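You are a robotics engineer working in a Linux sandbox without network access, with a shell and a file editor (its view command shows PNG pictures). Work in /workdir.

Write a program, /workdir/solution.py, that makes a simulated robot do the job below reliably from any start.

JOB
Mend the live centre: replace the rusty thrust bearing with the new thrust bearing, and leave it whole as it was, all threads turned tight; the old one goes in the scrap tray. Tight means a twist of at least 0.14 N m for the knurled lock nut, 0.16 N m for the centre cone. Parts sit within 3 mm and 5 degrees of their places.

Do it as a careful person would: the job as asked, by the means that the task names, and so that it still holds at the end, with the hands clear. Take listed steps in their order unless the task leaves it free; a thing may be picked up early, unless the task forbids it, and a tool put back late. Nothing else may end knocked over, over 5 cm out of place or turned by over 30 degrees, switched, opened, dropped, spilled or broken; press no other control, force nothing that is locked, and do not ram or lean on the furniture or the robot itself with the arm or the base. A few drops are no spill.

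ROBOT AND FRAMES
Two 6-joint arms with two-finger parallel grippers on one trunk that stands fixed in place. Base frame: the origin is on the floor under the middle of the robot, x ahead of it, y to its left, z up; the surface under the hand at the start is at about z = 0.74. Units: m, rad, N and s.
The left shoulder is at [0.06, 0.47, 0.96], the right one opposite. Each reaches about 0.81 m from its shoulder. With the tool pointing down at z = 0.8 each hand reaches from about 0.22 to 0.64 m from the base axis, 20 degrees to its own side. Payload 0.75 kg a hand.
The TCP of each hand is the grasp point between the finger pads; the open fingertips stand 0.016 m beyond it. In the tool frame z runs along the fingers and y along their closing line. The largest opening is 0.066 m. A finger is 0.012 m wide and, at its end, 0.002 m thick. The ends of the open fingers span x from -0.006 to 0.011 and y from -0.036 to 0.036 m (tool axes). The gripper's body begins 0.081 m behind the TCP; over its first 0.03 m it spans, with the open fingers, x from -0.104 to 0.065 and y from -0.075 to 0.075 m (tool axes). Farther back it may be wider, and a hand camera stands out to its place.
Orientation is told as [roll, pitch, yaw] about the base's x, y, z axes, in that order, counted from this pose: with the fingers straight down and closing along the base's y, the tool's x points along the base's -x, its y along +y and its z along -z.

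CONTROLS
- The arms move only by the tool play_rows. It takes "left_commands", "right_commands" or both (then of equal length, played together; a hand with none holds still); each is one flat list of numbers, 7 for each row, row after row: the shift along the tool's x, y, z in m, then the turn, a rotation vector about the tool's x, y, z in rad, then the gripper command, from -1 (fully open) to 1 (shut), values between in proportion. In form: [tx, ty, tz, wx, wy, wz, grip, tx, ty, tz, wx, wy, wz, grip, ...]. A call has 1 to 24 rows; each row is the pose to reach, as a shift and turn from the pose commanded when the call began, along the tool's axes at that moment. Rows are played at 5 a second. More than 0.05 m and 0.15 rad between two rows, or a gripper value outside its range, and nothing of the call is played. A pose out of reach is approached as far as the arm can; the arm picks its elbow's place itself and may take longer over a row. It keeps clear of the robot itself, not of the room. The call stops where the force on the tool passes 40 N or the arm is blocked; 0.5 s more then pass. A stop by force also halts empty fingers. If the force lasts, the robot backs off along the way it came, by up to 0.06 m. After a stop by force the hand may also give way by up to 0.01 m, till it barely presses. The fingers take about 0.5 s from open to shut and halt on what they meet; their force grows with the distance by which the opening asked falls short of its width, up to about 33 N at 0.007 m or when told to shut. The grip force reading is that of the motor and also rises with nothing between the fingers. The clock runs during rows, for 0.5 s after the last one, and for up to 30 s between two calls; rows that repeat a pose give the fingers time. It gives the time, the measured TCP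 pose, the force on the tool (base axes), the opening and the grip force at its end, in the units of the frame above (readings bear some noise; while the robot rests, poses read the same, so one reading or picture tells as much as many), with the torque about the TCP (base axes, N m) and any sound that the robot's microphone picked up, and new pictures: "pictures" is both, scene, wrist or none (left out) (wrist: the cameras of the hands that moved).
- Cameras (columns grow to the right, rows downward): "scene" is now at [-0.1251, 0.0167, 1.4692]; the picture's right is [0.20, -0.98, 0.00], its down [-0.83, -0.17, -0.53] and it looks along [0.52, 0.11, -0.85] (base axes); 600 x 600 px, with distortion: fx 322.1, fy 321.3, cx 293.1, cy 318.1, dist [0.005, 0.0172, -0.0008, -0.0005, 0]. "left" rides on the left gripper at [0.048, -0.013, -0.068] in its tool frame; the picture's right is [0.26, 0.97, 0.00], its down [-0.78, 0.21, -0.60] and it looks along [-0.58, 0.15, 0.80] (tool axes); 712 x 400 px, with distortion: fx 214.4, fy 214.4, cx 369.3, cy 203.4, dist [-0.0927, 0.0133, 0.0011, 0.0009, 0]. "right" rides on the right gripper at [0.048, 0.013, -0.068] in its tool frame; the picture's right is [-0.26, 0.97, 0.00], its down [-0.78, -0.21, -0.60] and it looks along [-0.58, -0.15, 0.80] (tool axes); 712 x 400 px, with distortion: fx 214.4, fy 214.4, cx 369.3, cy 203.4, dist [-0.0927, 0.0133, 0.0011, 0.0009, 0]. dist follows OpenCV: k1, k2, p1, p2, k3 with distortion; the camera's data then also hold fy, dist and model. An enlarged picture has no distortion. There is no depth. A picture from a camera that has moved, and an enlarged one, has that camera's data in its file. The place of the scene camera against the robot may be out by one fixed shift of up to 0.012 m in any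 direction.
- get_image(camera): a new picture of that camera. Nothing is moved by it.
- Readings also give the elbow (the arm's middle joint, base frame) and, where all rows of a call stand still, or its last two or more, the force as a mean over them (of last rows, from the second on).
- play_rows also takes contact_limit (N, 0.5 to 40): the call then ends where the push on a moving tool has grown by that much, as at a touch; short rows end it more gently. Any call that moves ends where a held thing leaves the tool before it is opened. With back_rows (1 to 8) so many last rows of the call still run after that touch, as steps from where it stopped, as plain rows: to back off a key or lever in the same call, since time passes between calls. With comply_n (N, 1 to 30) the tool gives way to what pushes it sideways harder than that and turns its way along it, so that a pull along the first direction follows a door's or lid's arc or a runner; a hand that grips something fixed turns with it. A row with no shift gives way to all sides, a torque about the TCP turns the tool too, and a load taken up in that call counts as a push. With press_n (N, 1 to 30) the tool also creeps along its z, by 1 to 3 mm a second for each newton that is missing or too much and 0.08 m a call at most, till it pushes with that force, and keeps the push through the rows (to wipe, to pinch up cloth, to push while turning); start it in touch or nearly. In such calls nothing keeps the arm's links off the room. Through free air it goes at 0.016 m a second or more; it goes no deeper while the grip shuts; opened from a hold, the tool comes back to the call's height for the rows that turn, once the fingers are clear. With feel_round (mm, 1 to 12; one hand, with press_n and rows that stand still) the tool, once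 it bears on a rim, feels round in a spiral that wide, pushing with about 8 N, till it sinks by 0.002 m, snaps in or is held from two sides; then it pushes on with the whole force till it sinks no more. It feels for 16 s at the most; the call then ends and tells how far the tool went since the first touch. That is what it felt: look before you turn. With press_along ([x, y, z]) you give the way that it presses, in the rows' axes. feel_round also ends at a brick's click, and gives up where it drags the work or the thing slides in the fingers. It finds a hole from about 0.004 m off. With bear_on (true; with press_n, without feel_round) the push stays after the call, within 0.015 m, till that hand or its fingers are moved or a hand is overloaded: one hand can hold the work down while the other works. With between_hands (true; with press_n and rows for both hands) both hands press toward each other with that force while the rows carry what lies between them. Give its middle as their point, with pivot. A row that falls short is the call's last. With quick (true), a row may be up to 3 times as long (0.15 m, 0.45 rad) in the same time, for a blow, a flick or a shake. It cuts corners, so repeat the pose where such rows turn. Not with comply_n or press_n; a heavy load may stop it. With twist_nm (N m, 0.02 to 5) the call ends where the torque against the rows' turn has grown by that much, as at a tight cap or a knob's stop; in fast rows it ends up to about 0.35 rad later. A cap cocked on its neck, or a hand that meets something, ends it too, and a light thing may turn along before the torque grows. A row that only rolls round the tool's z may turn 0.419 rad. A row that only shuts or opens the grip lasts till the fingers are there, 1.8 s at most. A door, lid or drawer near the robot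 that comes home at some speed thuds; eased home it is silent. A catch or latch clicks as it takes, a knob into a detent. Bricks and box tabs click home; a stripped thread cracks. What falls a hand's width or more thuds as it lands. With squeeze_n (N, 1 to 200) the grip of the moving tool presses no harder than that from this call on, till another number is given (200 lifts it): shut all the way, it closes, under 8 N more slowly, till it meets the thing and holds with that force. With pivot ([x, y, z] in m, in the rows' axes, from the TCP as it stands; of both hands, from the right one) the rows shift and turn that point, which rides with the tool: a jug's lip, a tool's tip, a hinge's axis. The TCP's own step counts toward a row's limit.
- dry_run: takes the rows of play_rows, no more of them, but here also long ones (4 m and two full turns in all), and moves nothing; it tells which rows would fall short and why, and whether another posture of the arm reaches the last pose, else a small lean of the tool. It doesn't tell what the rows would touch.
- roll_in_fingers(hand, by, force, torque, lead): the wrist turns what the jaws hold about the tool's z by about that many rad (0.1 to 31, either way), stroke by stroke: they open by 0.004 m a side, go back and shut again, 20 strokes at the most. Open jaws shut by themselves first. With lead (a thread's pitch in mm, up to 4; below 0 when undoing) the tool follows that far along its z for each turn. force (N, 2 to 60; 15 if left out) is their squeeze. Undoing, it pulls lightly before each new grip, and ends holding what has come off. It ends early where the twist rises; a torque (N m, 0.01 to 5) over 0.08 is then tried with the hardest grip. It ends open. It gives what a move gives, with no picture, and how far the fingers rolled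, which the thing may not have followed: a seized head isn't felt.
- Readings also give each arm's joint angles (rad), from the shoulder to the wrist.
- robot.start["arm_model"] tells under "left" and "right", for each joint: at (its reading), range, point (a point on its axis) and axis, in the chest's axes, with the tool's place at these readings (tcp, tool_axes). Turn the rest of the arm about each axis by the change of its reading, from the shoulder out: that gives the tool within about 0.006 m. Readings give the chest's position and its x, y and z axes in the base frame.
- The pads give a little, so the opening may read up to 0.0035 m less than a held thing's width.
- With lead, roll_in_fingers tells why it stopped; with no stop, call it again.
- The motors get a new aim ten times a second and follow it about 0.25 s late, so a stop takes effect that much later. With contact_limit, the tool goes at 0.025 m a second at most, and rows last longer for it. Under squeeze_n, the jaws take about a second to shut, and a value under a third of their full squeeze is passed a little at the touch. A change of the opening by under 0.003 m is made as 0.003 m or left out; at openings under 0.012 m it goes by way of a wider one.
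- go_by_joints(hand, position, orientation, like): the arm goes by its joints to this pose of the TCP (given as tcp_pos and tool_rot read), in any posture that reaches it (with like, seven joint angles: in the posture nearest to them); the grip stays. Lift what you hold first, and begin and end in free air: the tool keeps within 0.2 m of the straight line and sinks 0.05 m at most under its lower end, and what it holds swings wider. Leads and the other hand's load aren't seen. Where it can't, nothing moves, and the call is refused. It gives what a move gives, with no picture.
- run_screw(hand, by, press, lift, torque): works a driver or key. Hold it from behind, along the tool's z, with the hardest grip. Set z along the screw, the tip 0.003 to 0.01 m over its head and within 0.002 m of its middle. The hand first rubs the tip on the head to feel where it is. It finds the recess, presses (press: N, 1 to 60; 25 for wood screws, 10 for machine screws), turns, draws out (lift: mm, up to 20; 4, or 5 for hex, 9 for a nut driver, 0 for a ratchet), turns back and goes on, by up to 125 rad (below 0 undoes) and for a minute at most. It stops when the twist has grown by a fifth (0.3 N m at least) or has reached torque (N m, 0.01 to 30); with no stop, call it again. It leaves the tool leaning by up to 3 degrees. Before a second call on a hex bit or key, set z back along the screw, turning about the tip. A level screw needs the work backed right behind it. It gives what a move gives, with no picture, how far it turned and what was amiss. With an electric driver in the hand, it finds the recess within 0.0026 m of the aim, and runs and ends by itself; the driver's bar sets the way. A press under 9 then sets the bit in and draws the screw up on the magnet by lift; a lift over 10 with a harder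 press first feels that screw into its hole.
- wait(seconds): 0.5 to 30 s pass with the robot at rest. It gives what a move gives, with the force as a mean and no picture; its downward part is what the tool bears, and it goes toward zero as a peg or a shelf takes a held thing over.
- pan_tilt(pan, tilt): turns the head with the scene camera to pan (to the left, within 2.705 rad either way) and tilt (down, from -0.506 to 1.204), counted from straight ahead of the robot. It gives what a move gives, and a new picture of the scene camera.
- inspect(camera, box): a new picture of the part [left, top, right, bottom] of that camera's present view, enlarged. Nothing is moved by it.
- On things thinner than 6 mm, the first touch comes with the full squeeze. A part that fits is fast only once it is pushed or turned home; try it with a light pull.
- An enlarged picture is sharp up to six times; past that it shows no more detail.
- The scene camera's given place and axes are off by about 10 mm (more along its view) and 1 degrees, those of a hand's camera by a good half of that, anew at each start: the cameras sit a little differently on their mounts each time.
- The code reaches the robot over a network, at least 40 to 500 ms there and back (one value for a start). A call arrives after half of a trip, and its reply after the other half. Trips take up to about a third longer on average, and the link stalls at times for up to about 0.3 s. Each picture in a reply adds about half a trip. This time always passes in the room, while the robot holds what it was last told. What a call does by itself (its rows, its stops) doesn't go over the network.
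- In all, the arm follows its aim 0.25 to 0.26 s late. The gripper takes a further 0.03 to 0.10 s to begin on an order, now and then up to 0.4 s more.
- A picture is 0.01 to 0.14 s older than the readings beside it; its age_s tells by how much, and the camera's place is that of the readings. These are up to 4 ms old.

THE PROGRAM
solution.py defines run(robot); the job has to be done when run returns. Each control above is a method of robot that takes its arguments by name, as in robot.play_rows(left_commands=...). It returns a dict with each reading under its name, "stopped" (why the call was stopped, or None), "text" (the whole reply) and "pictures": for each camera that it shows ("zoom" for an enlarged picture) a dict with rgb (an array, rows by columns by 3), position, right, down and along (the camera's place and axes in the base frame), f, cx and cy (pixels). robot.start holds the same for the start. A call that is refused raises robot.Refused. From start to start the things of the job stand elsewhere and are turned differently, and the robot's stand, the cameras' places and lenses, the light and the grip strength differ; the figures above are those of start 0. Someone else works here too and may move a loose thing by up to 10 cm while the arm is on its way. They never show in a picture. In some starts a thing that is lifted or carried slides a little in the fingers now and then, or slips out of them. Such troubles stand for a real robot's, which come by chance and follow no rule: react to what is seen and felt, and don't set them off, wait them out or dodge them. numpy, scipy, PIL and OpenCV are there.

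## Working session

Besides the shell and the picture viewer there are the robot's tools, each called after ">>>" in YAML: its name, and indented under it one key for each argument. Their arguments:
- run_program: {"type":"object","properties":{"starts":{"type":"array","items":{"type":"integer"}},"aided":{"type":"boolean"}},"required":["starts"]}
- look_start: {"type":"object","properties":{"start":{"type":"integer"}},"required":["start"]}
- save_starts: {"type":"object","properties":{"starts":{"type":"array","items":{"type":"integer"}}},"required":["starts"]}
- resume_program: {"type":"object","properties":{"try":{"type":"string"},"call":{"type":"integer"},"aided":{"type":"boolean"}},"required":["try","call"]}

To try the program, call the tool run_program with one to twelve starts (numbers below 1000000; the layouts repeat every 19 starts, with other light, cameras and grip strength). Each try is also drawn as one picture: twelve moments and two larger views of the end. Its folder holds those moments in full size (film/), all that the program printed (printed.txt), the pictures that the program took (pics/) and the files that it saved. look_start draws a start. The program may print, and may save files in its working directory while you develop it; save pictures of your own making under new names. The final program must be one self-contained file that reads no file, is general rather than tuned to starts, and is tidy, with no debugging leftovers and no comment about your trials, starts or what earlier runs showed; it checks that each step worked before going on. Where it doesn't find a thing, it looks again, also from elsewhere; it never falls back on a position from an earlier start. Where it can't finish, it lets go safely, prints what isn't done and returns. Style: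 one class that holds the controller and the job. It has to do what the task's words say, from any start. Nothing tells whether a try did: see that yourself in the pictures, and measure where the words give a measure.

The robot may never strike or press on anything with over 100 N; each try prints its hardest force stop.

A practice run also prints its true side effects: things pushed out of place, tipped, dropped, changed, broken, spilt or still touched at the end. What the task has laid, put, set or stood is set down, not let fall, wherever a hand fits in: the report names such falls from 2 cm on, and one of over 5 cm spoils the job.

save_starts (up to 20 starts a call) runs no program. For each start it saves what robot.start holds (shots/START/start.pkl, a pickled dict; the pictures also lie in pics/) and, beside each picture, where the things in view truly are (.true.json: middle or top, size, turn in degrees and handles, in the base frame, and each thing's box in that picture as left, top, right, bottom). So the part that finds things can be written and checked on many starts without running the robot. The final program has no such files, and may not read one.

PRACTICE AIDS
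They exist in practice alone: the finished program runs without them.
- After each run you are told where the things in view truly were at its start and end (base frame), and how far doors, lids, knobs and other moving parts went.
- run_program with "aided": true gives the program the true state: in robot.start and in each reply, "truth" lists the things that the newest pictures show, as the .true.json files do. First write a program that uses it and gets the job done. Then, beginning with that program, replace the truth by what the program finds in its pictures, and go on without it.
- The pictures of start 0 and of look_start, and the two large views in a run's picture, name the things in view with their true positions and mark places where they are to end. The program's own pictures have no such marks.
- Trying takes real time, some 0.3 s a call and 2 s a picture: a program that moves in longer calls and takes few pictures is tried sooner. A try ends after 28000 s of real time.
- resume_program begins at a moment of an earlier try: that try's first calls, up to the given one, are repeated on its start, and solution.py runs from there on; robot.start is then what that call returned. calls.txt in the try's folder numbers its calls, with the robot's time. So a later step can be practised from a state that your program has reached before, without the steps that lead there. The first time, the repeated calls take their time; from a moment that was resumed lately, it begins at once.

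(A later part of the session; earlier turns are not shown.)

```bash
cd /workdir; sed -n 1,520p dev/core.py
```

```text
"""Replace the thrust bearing of a live centre.

The left arm works at the spindle; the right arm fetches and carries what lies beyond its reach. The arms read their
poses only roughly, so the hand cameras are calibrated on the fingers and on the screws of the base plate, and every
close approach is steered by them.
"""
import itertools
from collections import namedtuple
from functools import partial
from types import SimpleNamespace

import cv2
import numpy as np
from scipy import ndimage
from scipy.optimize import least_squares
from scipy.spatial.transform import Rotation

UP = np.array([0.0, 0.0, 1.0])
NO_TILT = np.zeros(3)
FINGERS_DOWN = np.diag([-1.0, 1.0, -1.0])

# The robot.
SHOULDERS = {'left': np.array([0.06, 0.47, 0.96]), 'right': np.array([0.06, -0.47, 0.96])}
PARKED = {'left': np.array([0.3, 0.5, 1.07]), 'right': np.array([0.3, -0.4, 1.07])}
JOINTS = [0, 1, 3, 4, 5, 6]
ARM_LENGTH = 0.606
HAND_LENGTH = 0.2
REACH = 0.588
WRIST_TURN = 2.75
FULL_OPENING = 0.066
FINGERTIP = 0.016
MOUNT_SPREAD = np.array([0.006] * 3 + [0.008] * 3)
PLAY_SPREAD = np.array([0.003, 0.0015, 0.0015, 0.005, 0.005, 0.005])
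SLACK = np.array([0.003, 0.013, 0.009, 0.002, 0.004, 0.005])
HOP = np.array([0.005, -0.012, -0.016, 0.004, 0.028, 0.008])
# Boxes round the hand, in the tool frame: x from, x to, half width, z from, z to, share of the opening in the width.
HAND_BOXES = np.array([[-0.006, 0.011, 0.006, 0.006, 0.016, 0.5], [-0.011, 0.013, 0.012, -0.006, 0.006, 0.5],
                       [-0.014, 0.015, 0.016, -0.015, -0.006, 0.5], [-0.02, 0.02, 0.025, -0.035, -0.015, 0.5],
                       [-0.03, 0.03, 0.035, -0.081, -0.035, 0.5], [0.03, 0.068, 0.03, -0.1, -0.055, 0],
                       [-0.035, 0.035, 0.075, -0.111, -0.081, 0], [-0.104, -0.03, 0.025, -0.14, -0.081, 0],
                       [-0.055, 0.055, 0.055, -0.25, -0.111, 0]])
DECK_EDGE = np.array([0.175, 0, 0.815])
SMALL_LEANS = (0, 0.1, -0.1, 0.2, -0.2)
LEANS = np.arange(-10, 11) / 10
# Where the hands look over the bench from: hand, x, y and yaw.
LOOKOUTS = (('left', 0.32, 0.28, -0.3), ('left', 0.4, 0.16, -1.0), ('left', 0.44, 0.2, -2.8), ('left', 0.42, 0.14, 1.4),
            ('right', 0.32, -0.14, 0.3), ('right', 0.42, -0.12, 2.4))
# Where a hand looks at the plate from to be calibrated: outward, leftward, height, turn of the wrist and lean.
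VIEWPOINTS = ((0, -0.025, 0.985, 0.7, 0), (-0.015, 0.01, 0.975, -0.3, 0), (0.015, 0.02, 0.97, -1.5, 0),
              (-0.05, 0, 0.965, 0, 0.25), (0.025, -0.035, 0.97, 1.6, 0), (0.01, -0.02, 0.96, 0.5, 0))

# The bench. Sizes are lengths along x, y and z.
TABLE = 0.74
TRAY_FLOOR = 0.744
SPINDLE_TOP = 0.88
WORK_AREA = ((0.2, 0.72), (-0.3, 0.62))
PLATE_SIZE = np.array([0.1, 0.13, 0.011])
BLOCK_SIZE = np.array([0.06, 0.06, 0.04])
SCREWS = np.array([[x, y, 0.015] for x in (-0.038, 0.038) for y in (-0.053, 0.053)])
LEAFLET = np.array([[0, -0.21, 0], [0, 0.21, 0], [0.16, 0.21, 0.265], [0.16, -0.21, 0.265]])
Tray = namedtuple('Tray', 'name size tint inset rows')
PARTS_TRAY = Tray('parts tray', (0.17, 0.2, 0.012), (-3, 6, -3), 0.043, 2)
SCRAP_TRAY = Tray('scrap tray', (0.12, 0.1, 0.03), (2.2, -1.1, -1.1), 0.038, 3)
PLATE_TINT = (-7, 0, 7)

# Turned parts. seat: height of the underside when fitted; thread: how far it screws down; tight: the twist asked for;
# hold: height of the TCP over the underside; warmth: range of log(red / blue); shape: radius and height of the corners
# of its outside, from the bottom up; rims: those of the edges that show.
Part = namedtuple('Part', 'name radius bore height seat thread tight hold weight warmth shape rims')
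PITCH = 0.0015
LOOSENING = 0.6
SEATED = 0.0037
SURE_FIT, GOOD_FIT, FAIR_FIT, FAINT_FIT = 0.34, 0.28, 0.23, 0.17
NEW = Part('new thrust bearing', 0.016, 0.0073, 0.015, 0.8235, 0, 0, 0.0185, 0, (-0.45, 0.35), ((0.016, 0), (0.016, 0.015)),
           ((0.0158, 0.015), (0.0077, 0.0146), (0.016, 0.001), (0.0073, 0.002)))
RUSTY = NEW._replace(name='rusty thrust bearing', warmth=(0.35, 3))
SPACER = Part('brass spacer', 0.0115, 0.0073, 0.014, 0.8385, 0, 0, 0.0195, 0, (0.3, 3), ((0.0115, 0), (0.0115, 0.014)),
              ((0.0115, 0.0136), (0.0076, 0.0138), (0.0115, 0.001), (0.0073, 0.002)))
BALL = Part('sealed ball bearing', 0.016, 0.0073, 0.011, 0.8525, 0, 0, 0.018, 0, (-3, -0.3), ((0.016, 0), (0.016, 0.011)),
            ((0.0159, 0.0107), (0.014, 0.0106), (0.0099, 0.011), (0.0077, 0.0106), (0.016, 0.0005), (0.0074, 0.0014)))
NUT = Part('knurled lock nut', 0.0132, 0.0054, 0.015, 0.8635, 0.009, 0.14, 0.0195, 0, (-0.45, 0.45),
           ((0.0099, 0), (0.0099, 0.004), (0.014, 0.0041), (0.014, 0.015)),
           ((0.0132, 0.015), (0.0054, 0.0142), (0.0137, 0.004), (0.0058, 0.001), (0.0097, 0)))
CONE = Part('centre cone', 0.0209, 0, 0.104, 0.813, 0.005, 0.16, 0.036, 5, (-0.6, 0.6), ((0.0209, 0), (0.0209, 0.072), (0, 0.104)),
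            ((0.0207, 0.0004), (0.0207, 0.0415), (0.0209, 0.0718), (0.0172, 0)))


def turn(vector):
    return cv2.Rodrigues(np.asarray(vector, float))[0]


def turn_vector(matrix):
    return Rotation.from_matrix(matrix).as_rotvec()


def frame(position=(0, 0, 0), axes=np.eye(3)):
    pose = np.eye(4)
    pose[:3, :3], pose[:3, 3] = axes, position
    return pose


def on_table(x, y, yaw=0.0):
    return frame([x, y, TABLE], turn(UP * yaw))


def nudge(pose, twist):
    """The pose shifted, and turned about its own origin, along the outer axes."""
    return frame(pose[:3, 3] + twist[:3], turn(twist[3:]) @ pose[:3, :3])


def raised(pose, height):
    return frame(pose[:3, 3] + UP * height, pose[:3, :3])


def apply(pose, points):
    return np.asarray(points) @ pose[:3, :3].T + pose[:3, 3]


def inverse(pose):
    return frame(-pose[:3, 3] @ pose[:3, :3], pose[:3, :3].T)


def upright(position, yaw=0.0, lean=0.0):
    """A tool pose with level closing line; a positive lean points the fingers away from the camera's side."""
    return frame(position, turn(UP * yaw) @ turn([0, -lean, 0]) @ FINGERS_DOWN)


def wrapped(angle, period=2 * np.pi):
    return (angle + period / 2) % period - period / 2


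def body_height(part):
    """The height of a part without its point."""
    return max(height for radius, height in part.shape if radius)


def middle_height(part, tilt):
    """How high a part's middle is over its lowest point when it is tilted by this rotation vector."""
    angle = np.linalg.norm(tilt)
    return max(radius * np.sin(angle) + (part.height / 2 - height) * np.cos(angle) for radius, height in part.shape)


def lying(part, place, tilt):
    """The pose of a tilted part that rests at the height of place, with its middle over it."""
    return frame(place + UP * middle_height(part, tilt), turn(tilt)) @ frame(-UP * part.height / 2)


def place_and_tilt(part, pose):
    """The reverse of lying; a part without a thread is alike on both faces."""
    axis = pose[:3, 2] * (-1 if pose[2, 2] < 0 and not part.thread else 1)
    tilt = turn(UP * bearing((0, 0), axis)) @ [0, np.arccos(np.clip(axis[2], -1, 1)), 0]
    return apply(pose, UP * part.height / 2) - UP * middle_height(part, tilt), tilt


def likely_tilts(part):
    """The ways in which a fallen part may lie on its side or propped on an edge: a list of tilts for each slope."""
    if part is CONE:
        kinds = [(slope, range(0, 360, 12)) for slope in (1.35, np.pi / 2, 1.8, 2.0)]
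    else:
        kinds = [(slope, range(0, 360, 45)) for slope in (0.5, 2.6 if part.thread else 0.9)]
        kinds.append((np.pi / 2, range(0, 360 if part.thread else 180, 15)))
    return [[turn(UP * np.radians(way)) @ [0, slope, 0] for way in ways] for slope, ways in kinds]


def flat_tilts(part):
    return [NO_TILT, np.array([0, np.pi, 0])] if part is NUT else [NO_TILT]


def grasp_pose(part, place, yaw, lean=0.0, off_axis=0.003, tilt=NO_TILT):
    """The tool's pose with the ends of the pads, off_axis along the tool's x, on the axis of a part at place."""
    height, depth = part.hold - 0.012 + 0.004 * abs(lean), 0.012
    if tilt.any():
        height, depth = max(middle_height(part, tilt), 0.0075 + 0.004 * abs(lean)), depth - 0.1 * part.height
    return upright(place + UP * height, yaw, lean) @ frame([-off_axis, 0, -depth])


def righting_lean(part, tilt, yaw, lean):
    """The tool's lean at which a tilted part, gripped with this yaw and lean, stands upright."""
    axis = turn(tilt)[:, 2] @ turn(UP * yaw)
    return wrapped(lean + np.arctan2(axis[0], axis[2]), 2 * np.pi if part.thread else np.pi)


def stretch(hand, tool):
    """The distance from the shoulder to the wrist."""
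    return np.linalg.norm(apply(tool, -HAND_LENGTH * UP) - SHOULDERS[hand])


def wrist_joints(hand, tool):
    """The roll of the forearm, the bend of the wrist and its turn (anticlockwise from above) at a pose."""
    wrist, length = apply(tool, -HAND_LENGTH * UP) - SHOULDERS[hand], stretch(hand, tool)
    droop = np.arccos(min(length / ARM_LENGTH, 1)) - np.arcsin(wrist[2] / length)
    forearm = turn(UP * bearing((0, 0), wrist)) @ turn([0, droop, 0])
    bent = forearm.T @ tool[:3, :3] @ FINGERS_DOWN @ turn([0, np.pi / 2, 0])
    return np.arctan2(bent[1, 0], -bent[2, 0]), np.arccos(bent[0, 0]), -np.arctan2(bent[0, 1], bent[0, 2])


def apart(one, other):
    """The level distance."""
    return np.linalg.norm((np.asarray(one) - other)[..., :2], axis=-1)


def within(pose, size, place):
    """Whether a place lies over a rectangle."""
    return bool((np.abs(apply(inverse(pose), place)[:2]) < np.array(size[:2]) / 2).all())


def bearing(origin, target):
    return np.arctan2(target[1] - origin[1], target[0] - origin[0])


def grid(*ticks):
    return np.stack(np.meshgrid(*ticks, indexing='ij'), -1).reshape(-1, len(ticks))


def box_corners(size):
    return grid([-0.5, 0.5], [-0.5, 0.5], [0, 1]) * size


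def box_walls(size):
    corners = np.array([[-0.5, -0.5, 0], [-0.5, 0.5, 0], [0.5, 0.5, 0], [0.5, -0.5, 0]]) * size
    rim = polygon(corners, 0.005)[0]
    return np.concatenate([rim + UP * height for height in np.arange(size[2], 0, -0.008)])


def circle(radius, height=0.0):
    angles = np.arange(16) * np.pi / 8
    return np.c_[radius * np.cos(angles), radius * np.sin(angles), np.full(16, height)]


def cylinder(radius, height):
    return np.concatenate([circle(radius, level) for level in np.linspace(0, height, int(height / 0.008) + 2)])


def polygon(corners, spacing):
    """Points along a closed polygon, and its direction at each."""
    points, tangents = [], []
    for start, end in zip(corners, np.roll(corners, -1, axis=0)):
        length = np.linalg.norm(end - start)
        shares = np.arange(0, 1, spacing / length)
        points.append(start + np.outer(shares, end - start))
        tangents.append(np.tile((end - start) / length, (len(shares), 1)))
    return np.concatenate(points), np.concatenate(tangents)


def clearance(tool, opening, points):
    """The least distance between the hand and the points, or between its body and the table."""
    local = apply(inverse(tool), points)[:, None]
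    x_from, x_to, half, z_from, z_to, share = HAND_BOXES.T
    low, high = np.c_[x_from, -half - share * opening, z_from], np.c_[x_to, half + share * opening, z_to]
    table = apply(tool, np.r_[np.c_[x_from, 0 * half, z_to][4:], high[4:]])[:, 2].min() - TABLE - 0.005
    return np.linalg.norm(np.maximum(np.maximum(low - local, local - high), 0), axis=2).min(initial=table)


def camera_pose(picture):
    u, _, v = np.linalg.svd(np.array([picture['right'], picture['down'], picture['along']]).T)
    return frame(picture['position'], u @ v)


def project(view, points, pose=None):
    local = apply(inverse(view.pose if pose is None else pose), points)
    return local[..., :2] / np.maximum(local[..., 2:], 1e-3) * view.f + view.centre


def sample(image, pixels):
    flat = pixels.reshape(-1, 2)
    out = [ndimage.map_coordinates(layer, flat.T[::-1], order=1, cval=np.nan)
           for layer in np.atleast_3d(image).transpose(2, 0, 1)]
    return np.stack(out, -1).reshape(pixels.shape[:-1] + image.shape[2:])


def log_colours(rgb):
    return np.log(rgb.astype(np.float32) + 14)


def normals(view, points, tangents, pose=None):
    pixels = project(view, points, pose)
    along = project(view, points + 1e-4 * tangents, pose) - pixels
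    along /= np.linalg.norm(along, axis=-1, keepdims=True) + 1e-12
    return pixels, along[..., ::-1] * [-1, 1]


def top_view(view, centre, half, step):
    """The picture laid onto the level plane through centre; columns run along x, rows along y."""
    ticks = np.arange(-int(half / step), int(half / step) + 1) * step
    points = np.stack(np.meshgrid(ticks, ticks, [0.0]), -1)[:, :, 0] + centre
    pixels = project(view, points).astype(np.float32)
    return cv2.remap(view.rgb, pixels, None, cv2.INTER_CUBIC), points


def part_outline(part, stem, eye):
    """Points and directions of the edges of a part that are seen from eye, past a stem that runs through its bore."""
    facing = np.arctan2(eye[1], eye[0])
    points, tangents = [], []
    for radius, height in part.rims:
        angles = facing + np.linspace(-np.pi, np.pi, int(16 + radius * 1500), endpoint=False)
        points.append(np.c_[radius * np.cos(angles), radius * np.sin(angles), np.full_like(angles, height)])
        tangents.append(np.c_[-np.sin(angles), np.cos(angles), 0 * angles])
    for ((radius, low), (next_radius, high)), side in itertools.product(zip(part.shape, part.shape[1:]), (-1, 1)):
        slope = (next_radius - radius) / (high - low)
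        slant = (radius + slope * (eye[2] - low)) / np.hypot(*eye[:2])
        if abs(slant) < 1:
            angle, rises = facing + side * np.arccos(slant), np.arange(0.002, high - low - 0.001, min(0.004, part.height / 7))
            outward = np.array([np.cos(angle), np.sin(angle), 0])
            points.append(radius * outward + low * UP + np.outer(rises, UP + slope * outward))
            tangents.append(np.tile(UP + slope * outward, (len(rises), 1)))
    points, tangents = np.concatenate(points), np.concatenate(tangents)
    rays = (eye - points) / np.linalg.norm(eye - points, axis=1, keepdims=True)
    path = points + rays * np.geomspace(0.001, 0.08, 30)[:, None, None]
    radius, height = np.hypot(path[..., 0], path[..., 1]), path[..., 2]
    wall = np.interp(height, *np.transpose(part.shape)[::-1], left=0, right=0)
    hidden = ((radius < wall - 0.0005) & (radius > part.bore + 0.0003)).any(0)
    hidden |= ((radius < part.bore - 0.0003) & (height > 0) & (height < stem)).any(0)
    return points[~hidden], tangents[~hidden]


def edge_field(view, blur):
    """Products of the colour gradients, scaled so that faint and strong edges count much alike."""
    blur = round(blur, 1)
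    if blur not in view.fields:
        level = cv2.GaussianBlur(log_colours(view.rgb), (0, 0), blur)
        down, right = (blur * slope for slope in np.gradient(level, axis=(0, 1)))
        field = np.dstack([(right * right).mean(2), (right * down).mean(2), (down * down).mean(2)])
        size = 2 * int(1.5 * blur + 1) + 1
        strongest = cv2.blur(cv2.dilate(np.sqrt(field[..., 0] + field[..., 2]), np.ones((size, size))), (size, size))
        view.fields[blur] = field * (view.mask / (strongest + 0.02) ** 2)[..., None]
    return view.fields[blur]


def fit_outline(view, outline, size, pose, span, step, finest, all_round=0.0):
    """The pose within span (a twist) at which an outline best meets the picture's edges, and its score.

    all_round is the share of the score that goes by the least supported direction, so that a tray's wall counts for little.
    """
    lever = np.r_[1, 1, 1, [size] * 3]
    free = np.asarray(span) > 0
    pixel = np.linalg.norm(view.pose[:3, 3] - pose[:3, 3]) / view.f
    step = max(step, 1.3 * pixel)
    counts = np.ceil(np.asarray(span) * lever / step).astype(int)
    while True:
        twists = grid(*[np.arange(-count, count + 1) for count in counts]) * step / lever
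        points, tangents = outline(apply(inverse(pose), view.pose[:3, 3]))
        points = apply(pose, points)
        x, y = np.float32(normals(view, points, tangents @ pose[:3, :3].T)[1].T)
        u, v = np.linalg.svd(np.c_[x, y], full_matrices=False)[0].T
        pivot, units = points.mean(0), np.eye(3)[:, None]
        moves = np.float32(np.r_[units + 0 * points, np.cross(units, points - pivot)] @ view.pose[:3, :3]).transpose(2, 0, 1)
        local = np.float32(apply(inverse(view.pose), points)).T[:, None]
        edges = edge_field(view, max(0.55 * step / pixel, 0.9))
        scores = []
        for some in np.array_split(np.float32(twists), len(twists) // 1000 + 1):
            moved = local + some @ moves
            pixels = moved[:2] / np.maximum(moved[2], 1e-3) * np.float32(view.f) + np.float32(view.centre)[:, None, None]
            field = cv2.remap(edges, *pixels, cv2.INTER_LINEAR)
            across = field[..., 0] * (x * x) + field[..., 1] * (2 * x * y) + field[..., 2] * (y * y)
            support = np.sqrt(np.abs(across)) - np.sqrt(np.abs(field[..., 0] + field[..., 2] - across))
            weakest = (support @ (u * u + v * v) - np.hypot(support @ (u * u - v * v), support @ (2 * u * v))) / 2
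            scores.extend((1 - all_round) * support.mean(1) + all_round * weakest)
        best = twists[np.argmax(scores)]
        pose = nudge(pose, np.r_[best[:3] + np.cross(best[3:], pose[:3, 3] - pivot), best[3:]])
        if step < finest:
            return pose, float(max(scores))
        step, counts = step / 2, 3 * free if free.sum() < 4 else 2 * free


def fit_part(view, part, pose, span, stem=0.0, step=0.001, finest=0.0002, all_round=0.0):
    outline = partial(part_outline, part, stem)
    return fit_outline(view, outline, 0.6 * part.height + 0.006, pose, span, step, finest, all_round)


def fit_roughly(view, part, place, span, tilts):
    """Rough poses and scores, best first, of a part that rests within span of place with each of the tilts."""
    fits = [fit_part(view, part, lying(part, place, tilt), [*span, 0, 0, 0], step=max(0.002, 0.035 * part.height), finest=1,
                     all_round=0.7) for tilt in tilts]
    return sorted(fits, key=lambda fit: -fit[1])


def can_rest(part, pose, props):
    """Whether a part can rest like this among the points of props: none is inside it, and one bears it if it slopes."""
    local = apply(inverse(pose), props)
    radius, height = np.hypot(local[:, 0], local[:, 1]), local[:, 2]
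    depth = np.minimum(np.minimum(part.radius - radius, height), body_height(part) - height)
    return depth.max() < 0.007 and (depth.max() > -0.006 or not 0.2 < abs(pose[2, 2]) < 0.96)


def fit_fallen(view, part, place, span, props):
    """The pose and score of a part within span of place that lies flat, on its side or against one of the props.

    Flat poses are favoured, and more so the nut on its head, whose boss shows only faintly.
    """
    fit = partial(fit_part, part=part, all_round=0.4)
    fits = [fit(view, pose=lying(part, place, tilt), span=[*span, 0, 0, 0]) for tilt in flat_tilts(part)]
    fits = [(pose, score + favour) for (pose, score), favour in zip(fits, (0.04, 0.11))]
    tilting = 0.0035 / (0.6 * part.height + 0.006)
    for pose, _ in (found for tilts in likely_tilts(part) for found in fit_roughly(view, part, place, span, tilts)[:3]):
        local = SimpleNamespace(**dict(vars(view), pose=inverse(pose) @ view.pose))
        change, score = fit(local, pose=np.eye(4), span=[0.002] * 3 + [tilting] * 2 + [0], step=0.002, finest=0.0003)
        if abs((pose @ change)[2, 2]) < 0.96:
            fits.append((pose @ change, score))
    return max(((pose, score * can_rest(part, pose, props)) for pose, score in fits), key=lambda found: found[1])


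def finger_outline(opening):
    """Points and directions of the fingertips' edges as a hand camera sees them, in the tool frame."""
    points, tangents = [], []
    for side in (-1, 1):
        near = np.array([0.0084, side * opening / 2, FINGERTIP])
        far = np.array([-0.0017, side * opening / 2, FINGERTIP])
        outer = near + [0, side * 0.0015, 0]
        for start, end in ((outer + 0.014 * np.array([0.195, side * 0.451, -1]), outer), (near, far),
                           (far, far + 0.014 * np.array([-0.361, side * 0.101, -1]))):
            points += [start + share * (end - start) for share in np.linspace(0.12, 0.88, 9)]
            tangents += [side * (end - start) / np.linalg.norm(end - start)] * 9
    return np.array(points), np.array(tangents)


def screw_heads(view, centre, half):
    """Places, on the level of centre, of whole bright screw heads with a dark socket."""
    step = 0.0003
    image, points = top_view(view, centre, half, step)
    grey = cv2.GaussianBlur(image.astype(np.float32).mean(2), (0, 0), 1.2)
    level = np.log(grey + 12)
    ring = np.zeros((23, 23), np.uint8)
    cv2.circle(ring, (11, 11), 10, 1)
    response = cv2.GaussianBlur(cv2.erode(level, ring) - level, (0, 0), 1.0)
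    rows, columns = np.nonzero((response == cv2.dilate(response, np.ones((15, 15)))) & (response > 0.3))
    y, x = np.mgrid[-15:16, -15:16]
    radius = np.hypot(x, y)
    heads = []
    for place in np.c_[columns, rows].astype(float):
        for _ in range(3):
            patch = cv2.getRectSubPix(grey, (31, 31), tuple(place))
            rim = patch[(radius > 9.5) & (radius < 12.5)]
            dark, bright = patch[radius < 2].mean(), np.median(rim)
            weight = np.clip((0.65 - (patch - dark) / max(bright - dark, 1)) / 0.4, 0, 1) * (radius < 10) + 1e-9
            place += [(weight * x).sum() / weight.sum(), (weight * y).sum() / weight.sum()]
        if np.percentile(rim, 3) > dark + 0.62 * (bright - dark) and 25 < weight.sum() < 200:
            heads.append(points[0, 0] + np.r_[place * step, 0])
    return np.reshape(heads, (-1, 3))


def pair_screws(heads, plate, slack, tolerance):
    """The plate's screws that were seen, and their heads, for a plate that lies within slack of the given pose."""
    expected = apply(plate, SCREWS)
    best = (0, 0, [], [])
    for head, screw in itertools.product(heads, expected):
        if apart(head, screw) < slack:
            gaps = apart(expected[:, None] + head - screw, heads)
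            which = np.nonzero(gaps.min(1) < tolerance)[0]
            if (len(which), -apart(head, screw)) > best[:2]:
                best = (len(which), -apart(head, screw), which, gaps.argmin(1)[which])
    return SCREWS[best[2]], heads[best[3]]


class LiveCentreRepair:
    """Steers the robot through the job. A step that fails raises RuntimeError."""

    def __init__(self, robot):
        self.robot = robot
        self.state = robot.start
        self.model = robot.start['arm_model']
        self.lenses, self.white = {}, {}
        for camera, picture in robot.start['pictures'].items():
            self.lenses[camera] = dict(picture, size=picture['rgb'].shape[1::-1], rgb=None)
            colours = log_colours(picture['rgb'][picture['rgb'].mean(2) > np.median(picture['rgb'])])
            self.white[camera] = np.median(colours - colours[:, 1:2], axis=0)
        self.reading = {hand: self.read_pose(hand) for hand in SHOULDERS}
        self.command = dict(self.reading)
        self.nominal_mount = {hand: inverse(self.reading[hand]) @ camera_pose(self.lenses[hand]) for hand in SHOULDERS}
        self.mount_error, self.joint_error, self.play, self.side = (
            {hand: np.zeros(6) for hand in SHOULDERS} for _ in range(4))
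        self.grip = dict.fromkeys(SHOULDERS, -1.0)
        self.calibrated = set()
        self.scene_error = np.zeros(6)
        self.plate = self.leaflet = None
        self.trays = {}
        self.bare_spots = []
        self.first_view = None
        self.places = {}
        self.tilts = {}
        self.upset = set()
        self.misses = []
        self.held = None

    # ------------------------------------------------------------------ the arms' model

    def call(self, control, **arguments):
        try:
            reply = getattr(self.robot, control)(**arguments)
        except self.robot.Refused as refusal:
            raise RuntimeError(f'{control} was refused: {refusal}') from refusal
        if 'left_tcp_pos' in reply:
            self.state = reply
            self.reading = {hand: self.read_pose(hand) for hand in SHOULDERS}
        return reply

    def read_pose(self, hand):
        axes = Rotation.from_euler('xyz', self.state[hand + '_tool_rot']).as_matrix() @ FINGERS_DOWN
        return frame(self.state[hand + '_tcp_pos'], axes)

    def jacobian(self, hand):
        model, angles = self.model[hand], self.state[hand + '_joint angles']
        chain = frame(self.state['chest position'], np.array(self.state['chest axes']).T)
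        columns = []
        for joint in JOINTS:
            axis, point = np.array(model['axis'][joint]), np.array(model['point'][joint])
            direction = chain[:3, :3] @ axis
            columns.append(np.r_[np.cross(direction, self.reading[hand][:3, 3] - apply(chain, point)), direction])
            rotation = turn(axis * (angles[joint] - model['at'][joint]))
            chain = chain @ frame(point - rotation @ point, rotation)
        return np.array(columns).T

    def tool(self, hand):
        """Best estimate of where the tool truly is."""
        return nudge(self.reading[hand], self.jacobian(hand) @ (self.joint_error[hand] + self.play[hand]))

    def mount(self, hand, error=None):
        return nudge(self.nominal_mount[hand], self.mount_error[hand] if error is None else error)

    def opening(self, hand):
        return self.state[hand + '_gripper_width']
```

```bash
cd /workdir; sed -n 520,1040p dev/core.py
```

```text
        return self.state[hand + '_gripper_width']

    def wrist_angle(self, hand):
        """How far the wrist is turned from its middle; positive is anticlockwise seen from above."""
        return self.state[hand + '_joint angles'][-1] * (1 if hand == 'left' else -1)

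    # ------------------------------------------------------------------ cameras

    def look(self, camera, points, margin=8):
        """An enlarged picture that holds the given points."""
        lens = self.lenses[camera]
        if camera == 'scene':
            pose = nudge(camera_pose(lens), self.scene_error)
        else:
            pose = self.tool(camera) @ self.mount(camera)
        local = apply(inverse(pose), points)
        flat = np.clip(local[:, :2] / np.maximum(local[:, 2:], 1e-3), -2, 2)
        radius = np.minimum((flat ** 2).sum(1, keepdims=True), 4)
        k1, k2 = lens.get('dist', (0, 0))[:2]
        pixels = flat * (1 + k1 * radius + k2 * radius ** 2) * lens['f'] + [lens['cx'], lens['cy']]
        size = np.array(lens['size'])
        half = np.minimum(np.maximum(np.ptp(pixels, axis=0) / 2 + margin, size / 12), size / 2)
        middle = np.clip((pixels.min(0) + pixels.max(0)) / 2, half, size - half)
        box = [int(round(value)) for value in (*(middle - half), *(middle + half))]
        picture = self.call('inspect', camera=camera, box=box)['pictures']['zoom']
        view = SimpleNamespace(camera=camera, rgb=picture['rgb'], f=picture['f'], fields={}, mask=1,
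                               centre=np.array([picture['cx'], picture['cy']]))
        if camera == 'scene':
            view.reading = camera_pose(picture)
            view.pose = nudge(view.reading, self.scene_error)
        else:
            view.reading = self.reading[camera] = camera_pose(picture) @ inverse(self.nominal_mount[camera])
            view.jacobian = self.jacobian(camera)
            view.pose = self.tool(camera) @ self.mount(camera)
        return view

    def tint(self, view, weights):
        """How strongly each pixel shows a colour, with the camera's own cast taken out."""
        colours = cv2.GaussianBlur(log_colours(view.rgb), (0, 0), 1.0) - self.white[view.camera]
        return colours @ np.float32(weights)

    def blobs(self, view, weights):
        """The pixels of each patch of a colour, largest first."""
        labels, _ = ndimage.label(ndimage.binary_opening(self.tint(view, weights) > 1))
        sizes = np.bincount(labels.ravel())[1:]
        return [np.argwhere(labels == index + 1)[:, ::-1] for index in np.argsort(-sizes)[:8] if sizes[index] > 150]

    @staticmethod
    def on_level(view, pixel, height):
        ray = view.pose[:3, :3] @ np.r_[(pixel - view.centre) / view.f, 1]
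        return view.pose[:3, 3] + ray * (height - view.pose[2, 3]) / ray[2]

    # ------------------------------------------------------------------ finding the things on the bench

    def find_plate(self, overview):
        """Find the base plate by its colour and the pattern of its screws."""
        for blob in self.blobs(overview, PLATE_TINT):
            guess = self.on_level(overview, blob.mean(0), TABLE + SCREWS[0, 2])
            if not all(low < value < high for value, (low, high) in zip(guess, WORK_AREA)):
                continue
            view = self.look(overview.camera, guess + box_corners([0.2, 0.2, 0]), margin=0)
            heads = screw_heads(view, guess, 0.11)
            for yaw in sorted(np.arange(-1.56, 1.6, 0.06), key=abs):
                screws, found = pair_screws(heads, on_table(*guess[:2], yaw), 0.04, 0.006)
                if len(screws) >= 3:
                    fit = least_squares(lambda x: (apply(on_table(*x), screws) - found).ravel(), [*guess[:2], yaw])
                    self.plate = on_table(*fit.x)
                    return True
        return False

    def find_tray(self, view, tray):
        """Fit the tray's outline to the patch of its colour."""
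        angles = np.arange(24) * np.pi / 12
        directions = np.array([np.cos(angles), np.sin(angles)])
        rounded = box_corners(np.subtract(tray.size, [0.007, 0.007, 0.005])) + UP * 0.005
        for blob in self.blobs(view, tray.tint)[:2]:
            extent = (blob @ directions).max(0)

            def misfit(x):
                return (project(view, apply(on_table(*x), rounded)) @ directions).max(0) - extent

            guess = self.on_level(view, blob.mean(0), TABLE)
            fit = min((least_squares(misfit, [*guess[:2], yaw], loss='soft_l1', x_scale=[0.01, 0.01, 0.1])
                       for yaw in np.arange(6) * np.pi / 6), key=lambda result: result.cost)
            error = np.abs(fit.fun).mean() * np.linalg.norm(guess - view.pose[:3, 3]) / view.f
            self.dbg('tray', tray.name, fit.x, round(error, 4))
            if error < 0.004:
                self.trays[tray] = on_table(*fit.x)
                return True
        return False

    def find_leaflet(self, view):
        """Find the leaflet that stands behind the spindle, so as to keep clear of it."""
        def fit(pose, span, finest):
            return fit_outline(view, lambda eye: polygon(LEAFLET, 0.025), 0.2, pose, span, 0.006, finest)

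        x, y = self.plate[:2, 3]
        poses = [fit(on_table(x + 0.22, y, yaw), [0.14, 0.2, 0, 0, 0, 0], 1) for yaw in np.arange(-0.5, 0.51, 0.04)]
        pose, score = fit(max(poses, key=lambda found: found[1])[0], [0.01, 0.01, 0, 0, 0, 0.04], 0.003)
        self.dbg('leaflet', pose[:2, 3], turn_vector(pose[:3, :3])[2].round(2), round(score, 2))
        if score > 0.25:
            self.leaflet = pose

    def find_bare_spots(self, view):
        """Note where the table's top is seen with nothing on it."""
        spots = grid(np.arange(0.26, 0.56, 0.02), np.arange(-0.14, 0.3, 0.02), [TABLE])
        patch = grid(*[np.linspace(-0.033, 0.033, 9)] * 2, [0])
        grey = cv2.GaussianBlur(log_colours(view.rgb).mean(2), (0, 0), 1.5)
        shades = np.nan_to_num(sample(grey, project(view, spots[:, None] + patch)))
        table = np.percentile(shades[np.abs(spots[:, 0] - self.plate[0, 3]) < 0.06], 65)
        self.bare_spots = spots[(np.ptp(shades, axis=1) < 0.16) & (np.abs(shades.mean(1) - table) < 0.22)]

    def find_loose_parts(self, view):
        """Look whether the parts on the bench still lie at their places; one that is hidden keeps its place."""
        last = {part: self.places.pop(part) for part in list(self.places) if not self.on_spindle(part)}
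        missing = [part for part in last
                   if part in self.upset or not self.see(view.camera, part, self.resting(last[part]), [0.012, 0.012, 0])]
        self.places.update({part: last[part] for part in missing if not self.search(view, part)})

    def lookouts(self):
        """Views of the whole bench, one after another: from the head, and then from the hands."""
        area = np.r_[grid(*WORK_AREA, [TABLE]), [[0.85, 0.15, 1.02]]]
        for hand in SHOULDERS:
            self.park(hand)
        if self.calibrated:
            self.calibrate_scene()
        yield self.look('scene', area, margin=0)
        for hand, x, y, yaw in LOOKOUTS:
            self.make_ready(hand)
            self.set_opening(hand, 0)
            self.travel(hand, upright([x, y, 1.0], yaw))
            yield self.look(hand, area, margin=0)

    def survey(self):
        """Look where the trays, the leaflet and the loose parts now are."""
        wanted = [PARTS_TRAY, SCRAP_TRAY]
        for view in self.lookouts():
            if view.camera == 'scene':
                self.find_leaflet(view)
                self.find_bare_spots(view)
            wanted = [tray for tray in wanted if not self.find_tray(view, tray)]
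            if view.camera == 'scene':
                self.find_loose_parts(view)
            if not wanted:
                return
        if wanted[-1] not in self.trays:
            raise RuntimeError(f'the {wanted[-1].name} was not found')

    def look_at_part(self, camera, part, place, span):
        """The pose within span of place in which the picture best shows the part, and how well."""
        fallen = part in self.upset and not self.stem(place)
        size = [2 * part.radius + 0.008] * 2 + [body_height(part)]
        if fallen or self.tilt(part).any():
            size = [max(size[0], part.height)] * 2 + size[:1]
        view = self.look(camera, place - UP * span[2] + box_corners(size + 2 * np.array(span)))
        if fallen:
            pose, score = fit_fallen(view, part, place, span, self.obstacles(part))
        else:
            pose, score = fit_part(view, part, lying(part, place, self.tilt(part)), [*span, 0, 0, 0], self.stem(place))
        on_side = abs(pose[2, 2]) < 0.7
        face = apply(pose, circle((part.radius + part.bore) / 2, (part.height + (not on_side) * body_height(part)) / 2))
        warmth = np.median(np.nan_to_num(sample(self.tint(view, (1, 0, -1)), project(view, face))))
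        self.dbg('see', camera, part.name, place_and_tilt(part, pose)[0], 'score %.2f warm %.2f tilt %.0f' % (score, warmth, np.degrees(np.arccos(pose[2, 2].clip(-1, 1)))), part=part, at=pose)
        return pose, score * (part.warmth[0] < warmth < part.warmth[1] or on_side and part is BALL)

    def note(self, part, pose):
        self.places[part], self.tilts[part] = place_and_tilt(part, pose)

    def lose(self, part):
        """Forget where a part is, and how it lies."""
        self.places.pop(part, None)
        self.tilts.pop(part, None)
        self.upset.add(part)

    def see(self, camera, part, place, span):
        """Note the part's place if it is seen near the given one."""
        pose, score = self.look_at_part(camera, part, place, span)
        seen = score > (FAINT_FIT if part is CONE and self.tilt(part).any() else GOOD_FIT)
        if seen:
            self.note(part, pose)
        return seen

    def look_at_spindle(self, part):
        """The place of a part on the spindle, or None if it isn't seen there."""
        self.locate('left')
        self.tilts.pop(part, None)
        low, high, play = part.seat - 0.003, SPINDLE_TOP, 0 if part.thread else 0.001
        pose, score = self.look_at_part('left', part, self.on_axis((low + high) / 2), [play, play, (high - low) / 2])
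        return pose[:3, 3] if score > FAIR_FIT else None

    def search_spindle(self, part):
        """Look down on the spindle, from up to three sides, for a part; its place is noted if it is there."""
        self.make_ready('left')
        self.set_opening('left', FULL_OPENING)
        over = self.on_axis(self.travel_height())
        self.places.pop(part, None)
        for twist in (0, 1.5, -1.5):
            self.travel('left', upright(over, self.yaw_at('left', over, twist)))
            if (place := self.look_at_spindle(part)) is not None:
                self.places[part] = place
                return True
        return False

    def unexplained(self, view):
        """Where a view may show a lost part: off the known things and, for the head, where something has changed."""
        mask = np.ones(view.rgb.shape[:2], np.uint8)
        if view.camera == 'scene' and self.first_view:
            scale = view.f / self.first_view.f
            warp = np.c_[scale * np.eye(2), view.centre - scale * self.first_view.centre]
            before = cv2.warpAffine(self.first_view.rgb, warp, mask.shape[::-1], flags=cv2.INTER_CUBIC)
            change = cv2.GaussianBlur(log_colours(view.rgb) - log_colours(before), (0, 0), 1.0)
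            changed = np.abs(change - np.median(change, axis=(0, 1))).max(2) > 0.12
            mask[:] = ndimage.binary_dilation(ndimage.binary_opening(changed, iterations=2), iterations=6)
        for points in self.bodies():
            points = points[apply(inverse(view.pose), points)[:, 2] > 0.02]
            if len(points):
                cv2.fillConvexPoly(mask, cv2.convexHull(project(view, points).round().astype(np.int32)), 0)
        return mask

    def search(self, view, part):
        """Look over a view for a part that lies on the bench, and then closely at the likeliest places."""
        view = SimpleNamespace(**dict(vars(view), fields={}, mask=self.unexplained(view)))
        patch = grid(*[np.linspace(-0.03, 0.03, 7)] * 2, [0.01])
        tilts = sum(likely_tilts(part), flat_tilts(part)) if part in self.upset else [NO_TILT]
        candidates = [fit_roughly(view, part, self.resting(tile), [0.031, 0.031, 0], tilts)[0]
                      for tile in grid(*[np.arange(low, high, 0.06) for low, high in WORK_AREA], [TABLE])
                      if np.nansum(sample(np.float32(view.mask), project(view, tile + patch)))]
        span = max(0.006, 0.12 * part.height)
        best, bar = None, GOOD_FIT if view.camera == 'scene' else SURE_FIT
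        for rough, _ in sorted(candidates, key=lambda candidate: -candidate[1])[:6]:
            pose, score = self.look_at_part(view.camera, part, self.resting(place_and_tilt(part, rough)[0]), [span, span, 0])
            place = place_and_tilt(part, pose)[0]
            score -= 0.08 * sum(apart(way.place, place) < 0.02 for way in self.misses)
            if score > bar and apart([self.plate[:3, 3], *self.places.values()], place).min() > 0.018:
                best, bar = pose, score
        if best is not None:
            self.note(part, best)
        return best is not None

    def where(self, part):
        """The place of a part, which is searched for if it isn't known."""
        if part in self.places or any(self.search(view, part) for view in self.lookouts()) or self.search_spindle(part):
            return self.places[part]
        self.lose(part)
        raise RuntimeError(f'the {part.name} was not found')

    def on_axis(self, height):
        return np.r_[self.plate[:2, 3], height]

    def stem(self, place):
        """How far the spindle reaches up through a part at this place."""
        return max(SPINDLE_TOP - place[2], 0) if apart(place, self.plate[:3, 3]) < 0.01 else 0

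    def on_spindle(self, part):
        return part in self.places and apart(self.places[part], self.plate[:3, 3]) < 0.01

    def resting(self, place):
        """The point under place on which a part would rest."""
        floors = [(self.plate, size, TABLE + size[2]) for size in (PLATE_SIZE, BLOCK_SIZE)]
        floors += [(pose, tray.size, TRAY_FLOOR) for tray, pose in self.trays.items()]
        heights = [height for pose, size, height in floors if within(pose, size, place)]
        return np.r_[place[:2], max(heights, default=TABLE)]

    # ------------------------------------------------------------------ calibration

    def calibrate_mount(self, hand):
        """Find how the hand's camera sits on its mount, from the outline of the fingers."""
        shots = []
        for width in (0.02, FULL_OPENING):
            self.set_opening(hand, width)
            view = self.look(hand, apply(self.tool(hand), finger_outline(0.06)[0]), margin=32)
            shots.append((view, view.rgb.astype(np.float32).mean(2), *finger_outline(self.opening(hand))))
        shifts = grid(*[np.linspace(-0.018, 0.018, 25)] * 3)
        contrast = 0
        for view, grey, points, tangents in shots:
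            _, across = normals(view, points, tangents, self.nominal_mount[hand])
            pixels = project(view, points - shifts[:, None], self.nominal_mount[hand])
            soft = cv2.GaussianBlur(np.log(grey + 20), (0, 0), 3)
            contrast += np.nan_to_num(sample(soft, pixels + 5 * across) - sample(soft, pixels - 5 * across)).mean(1)
        error = np.r_[shifts[contrast.argmax()], 0, 0, 0]

        def misfit(error):
            return np.concatenate([((project(view, points, self.mount(hand, error)) - found) * across).sum(1)
                                   for view, points, found, across in edges])

        for reach in (10, 5, 3):
            edges = []
            for view, grey, points, tangents in shots:
                pixels, across = normals(view, points, tangents, self.mount(hand, error))
                ticks = np.arange(-reach, reach + 0.1, 0.25)
                profile = sample(grey, pixels[:, None] + ticks[:, None] * across[:, None])
                slope = np.nan_to_num(ndimage.gaussian_filter1d(profile, 3, axis=1, order=1, mode='nearest'))
                seen = slope.max(1) > 1.5
                edges.append((view, points[seen], (pixels + ticks[slope.argmax(1), None] * across)[seen], across[seen]))
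            error = least_squares(lambda x: np.r_[misfit(x) / 0.7, x / MOUNT_SPREAD], error,
                                  loss='soft_l1', x_scale=MOUNT_SPREAD).x
        self.mount_error[hand] = error
        self.dbg('mount', hand, error[:3] * 1e3, np.degrees(error[3:]), (np.abs(misfit(error)) < 1).sum())
        return (np.abs(misfit(error)) < 1).sum() > 60

    def look_at_plate(self, camera, slack):
        """A view of the base plate, with a note of which screws it shows, and where."""
        view = self.look(camera, apply(self.plate, SCREWS + np.sign(SCREWS) * [slack + 0.006, slack + 0.006, 0]), 2)
        heads = screw_heads(view, self.on_axis(TABLE + SCREWS[0, 2]), 0.075 + slack)
        view.screws, found = pair_screws(heads, self.plate, slack, 0.001 + 0.3 * slack)
        view.pixels = project(view, found)
        return view

    @staticmethod
    def screw_misfit(view, plate, camera):
        return (project(view, apply(plate, view.screws), camera) - view.pixels).ravel() / 0.2

    def calibrate_joints(self, hand, views):
        """Fit the joints' offsets, and the mount once more, to views of the screws. The left arm places the plate."""
        spread = np.r_[[0.0004] * 3, [0.004] * 3, [0.02] * 6, [0.02 if hand == 'left' else 1e-5] * 3,
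                       np.tile(PLAY_SPREAD, len(views))]
        lever = FINGERTIP * UP - self.mount(hand)[:3, 3]

        def unpack(x):
            x = x * spread
            mount_error = self.mount_error[hand] + np.r_[x[:3] - np.cross(x[3:6], lever), x[3:6]]
            return mount_error, x[6:12], nudge(self.plate, np.r_[x[12:14], 0, 0, 0, x[14]]), x[15:].reshape(-1, 6)

        def misfit(x):
            mount_error, joints, plate, plays = unpack(x)
            mount = self.mount(hand, mount_error)
            return np.concatenate([self.screw_misfit(view, plate, nudge(view.reading, view.jacobian @ (joints + play)) @ mount)
                                   for view, play in zip(views, plays)] + [x])

        fit = least_squares(misfit, np.zeros(len(spread)), loss='soft_l1', f_scale=2, max_nfev=60)
        self.dbg('joints', hand, np.degrees(unpack(fit.x)[0][3:]).round(1), np.degrees(unpack(fit.x)[1]).round(1), unpack(fit.x)[2][:2, 3], 'cost %.0f' % fit.cost, [len(v.screws) for v in views])
        if fit.cost > 25 * len(views):
            return False
        self.mount_error[hand], self.joint_error[hand], self.plate, plays = unpack(fit.x)
        self.play[hand] = plays[-1]
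        return True

    def calibrate(self, hand):
        """Calibrate a hand's camera and the arm's joints from viewpoints near the plate."""
        distance = apart(self.plate[:3, 3], SHOULDERS[hand])
        outward = self.yaw_at(hand, self.plate[:3, 3])
        views, mounted = [], False
        for attempt in range(3):
            stand = frame(SHOULDERS[hand] * [1, 1, 0], turn(UP * outward))
            stand = stand @ frame([min(distance - 0.035, 0.5) - 0.02 * attempt, 0, 0])
            for x, y, z, twist, lean in VIEWPOINTS:
                self.travel(hand, upright(apply(stand, [x, y, z]), outward + twist * (1 if distance < 0.6 else 0.45), lean))
                mounted = mounted or self.calibrate_mount(hand)
                views.append(self.look_at_plate(hand, 0.06))
            views = [view for view in views if len(view.screws) >= 3]
            if mounted and len(views) >= 3 and self.calibrate_joints(hand, views):
                self.calibrated.add(hand)
                return
        raise RuntimeError(f'the {hand} arm could not be calibrated')

    def calibrate_scene(self):
        """Bring the scene camera into line with the left arm, by the plate's screws."""
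        view = self.look_at_plate('scene', 0.045)
        if len(view.screws) >= 3:
            spread = np.repeat([0.01, 0.015], 3)
            fit = least_squares(lambda x: np.r_[self.screw_misfit(view, self.plate, nudge(view.reading, x * spread)), x],
                                np.zeros(6))
            self.scene_error = fit.x * spread

    def locate(self, hand):
        """Take up the joints' present play from a view of the plate."""
        view = self.look_at_plate(hand, 0.012)
        if len(view.screws):
            spread = np.r_[PLAY_SPREAD[0], 0.004, 0.004, 1.5 * PLAY_SPREAD[3:]]

            def misfit(x):
                tool = nudge(view.reading, view.jacobian @ (self.joint_error[hand] + x * spread))
                return np.r_[self.screw_misfit(view, self.plate, tool @ self.mount(hand)), x]

            fit = least_squares(misfit, self.play[hand] / spread, loss='soft_l1', f_scale=2)
            self.play[hand] = fit.x * spread
        self.dbg('  locate', len(view.screws), np.degrees(self.play[hand]).round(2), round(fit.cost, 1) if len(view.screws) else '')

    # ------------------------------------------------------------------ motion

    def play_rows(self, hand, steps, **options):
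        """Play twists along the tool's axes; tells whether a touch or twist that was asked for ended them."""
        commands = [float(value) for step in steps for value in (*step, self.grip[hand])]
        stopped = self.call('play_rows', **{hand + '_commands': commands}, **options)['stopped'] or ''
        self.command[hand] = self.command[hand] @ frame(steps[-1][:3], turn(steps[-1][3:]))
        if stopped or np.abs(self.command[hand] - self.reading[hand]).max() > 0.12:
            self.command[hand], self.side[hand] = self.reading[hand], np.zeros(6)
        if self.holds(hand) and ('left the tool' in stopped or self.opening(hand) < self.held.part.radius):
            part = self.held.part
            self.lose(part)
            if apart(self.held_place(), self.plate[:3, 3]) < 0.05:
                self.places[part] = self.on_axis(part.seat + part.thread)
            self.held = None
            raise RuntimeError(f'the {part.name} slipped out of the fingers')
        if stopped and 'asked' not in stopped:
            raise RuntimeError(stopped)
        return bool(stopped)

    def play_twists(self, hand, twists, **options):
        """Play twists along the base's axes."""
        axes = self.command[hand][:3, :3]
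        return self.play_rows(hand, [np.r_[twist[:3] @ axes, twist[3:] @ axes] for twist in twists], **options)

    def take_slack(self, hand, twist):
        """The extra command that takes each joint across its band of friction ahead of this twist."""
        jacobian = self.jacobian(hand)
        joints = np.linalg.solve(jacobian.T @ jacobian + 1e-5 * np.eye(6), jacobian.T @ twist)
        change = (np.sign(joints) - self.side[hand]) * np.minimum(np.abs(joints) / 0.003, 1)
        self.side[hand] = self.side[hand] + change
        return jacobian @ (SLACK * change)

    def shift(self, hand, twist, step=0.025, **options):
        """Move smoothly by a twist; tells whether a touch ended the move."""
        count = int(np.ceil(max(np.linalg.norm(twist[:3]) / step, np.linalg.norm(twist[3:]) / 0.08, 1))) + 1
        calls = -(-count // 23)
        share = np.linspace(0, 1, -(-count // calls) + 1)
        share = share * share * (3 - 2 * share)
        for _ in range(calls):
            slack = self.take_slack(hand, twist)
            if options and np.linalg.norm(slack[:3]) > 0.002:
                self.play_twists(hand, [0.8 * slack])
                slack *= 0.2
            if self.play_twists(hand, slack + np.outer(share, twist / calls), **options):
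                return True
            self.take_slack(hand, twist)
        return False

    def offset(self, hand, goal):
        tool = self.tool(hand)
        return np.r_[goal[:3, 3] - tool[:3, 3], turn_vector(goal[:3, :3] @ tool[:3, :3].T)]

    def move(self, hand, goal, **options):
        return self.shift(hand, self.offset(hand, self.within_reach(hand, goal)), **options)

    def hop(self, hand, twist):
        """Correct the pose by way of a small rise, so that each joint's friction always ends on the same side."""
        if np.linalg.norm(twist[:3]) > 0.025 or np.linalg.norm(twist[3:]) > 0.12:
            self.shift(hand, twist)
            return
        if np.linalg.norm(twist[:3]) < 0.0015:
            twist = 0.7 * twist
        rise = self.jacobian(hand) @ HOP
        top = twist + rise + self.take_slack(hand, twist + rise)
        end = top - rise + self.take_slack(hand, -rise)
        self.play_twists(hand, [0.5 * top, top, top] + [end + rise * share ** 2 for share in np.linspace(1, 0, 8)])

    def spin(self, hand, angle, rise=0.0, pace=0.4, **options):
        """Turn the tool about its own axis; positive is clockwise seen from above."""
        shares = np.linspace(0, 1, int(abs(angle) / pace) + 2)[1:]
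        return self.play_rows(hand, np.outer(shares, [0, 0, -rise, 0, 0, angle]), **options)

    def set_opening(self, hand, width, squeeze=200):
        """Move the fingers, with each joint's command in the middle of its band of friction, so that the arm stays."""
        relief = self.jacobian(hand) @ (-SLACK * self.side[hand])
        self.side[hand] = np.zeros(6)
        if relief.any():
            self.play_twists(hand, [relief])
        self.grip[hand] = float(np.clip(1 - 2 * width / FULL_OPENING, -1, 1))
        self.play_rows(hand, np.zeros((2, 6)), squeeze_n=squeeze)

    @staticmethod
    def yaw_at(hand, place, twist=0.0):
        """The tool's yaw over a place with the wrist turned by twist from its middle."""
        return bearing(SHOULDERS[hand], place) + twist

    def within_reach(self, hand, goal):
        """The pose, leant outward about the fingertips or the held part as far as the arm's length asks."""
        pivot = apply(goal, self.held.pose[:3, 3] if self.holds(hand) else FINGERTIP * UP)
        lean = turn(turn(UP * self.yaw_at(hand, pivot)) @ [0, -0.01, 0])
        for _ in range(40):
            if stretch(hand, goal) < REACH:
                break
            goal = frame(pivot - lean @ pivot, lean) @ goal
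        return goal

    def travel_height(self):
        """The height of the TCP at which the hand, and what it holds, clears all on the bench."""
        tops = [place[2] + part.height for part, place in self.places.items()]
        if CONE not in self.places and not self.held:
            tops.append(CONE.seat + CONE.thread + CONE.height)
        below = np.linalg.norm(self.held.pose[:3, 3]) + 0.016 * abs(self.held.lean) if self.held else FINGERTIP
        return max(SPINDLE_TOP, *tops) + 0.016 + below

    def rise(self, hand):
        for _ in range(3):
            missing = self.travel_height() - self.tool(hand)[2, 3]
            if missing > 0.005:
                self.move(hand, raised(self.tool(hand), missing), step=0.015)

    def travel(self, hand, goal):
        """Go up, across and down to a pose."""
        self.rise(hand)
        over = raised(goal, max(self.travel_height() - goal[2, 3], 0))
        twist = wrist_joints(hand, over)[2]
        if abs(twist - self.wrist_angle(hand)) > 1.2:
            self.spin(hand, self.wrist_angle(hand) - twist)
        self.move(hand, raised(over, 0.025 * apart(over[:3, 3], self.tool(hand)[:3, 3])))
        if over[2, 3] > goal[2, 3]:
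            twist = self.offset(hand, self.within_reach(hand, over))
            if np.linalg.norm(twist[:2]) > 0.008:
                self.shift(hand, twist)
            self.move(hand, goal, step=0.015)

    def park(self, hand):
        if np.linalg.norm(self.tool(hand)[:3, 3] - PARKED[hand]) > 0.04:
            self.travel(hand, upright(PARKED[hand], self.yaw_at(hand, PARKED[hand])))

    def make_ready(self, hand):
        """Take the other arm out of the way, and calibrate this one when it is first used."""
        self.park('right' if hand == 'left' else 'left')
        if self.plate is not None and hand not in self.calibrated:
            self.calibrate(hand)

    def align(self, goal, tolerance=0.0006):
        """Bring the left tool to a pose near the spindle, judged by the plate's screws."""
        goal = self.within_reach('left', goal)
        for attempt in range(10):
            self.locate('left')
            twist = self.offset('left', goal)
            self.dbg('  align', (twist[:3] * 1e3).round(1), np.degrees(twist[3:]).round(1))
            error = max(np.linalg.norm(twist[:2]), abs(twist[2]) - 0.0005, np.linalg.norm(twist[3:5]) / 25)
```

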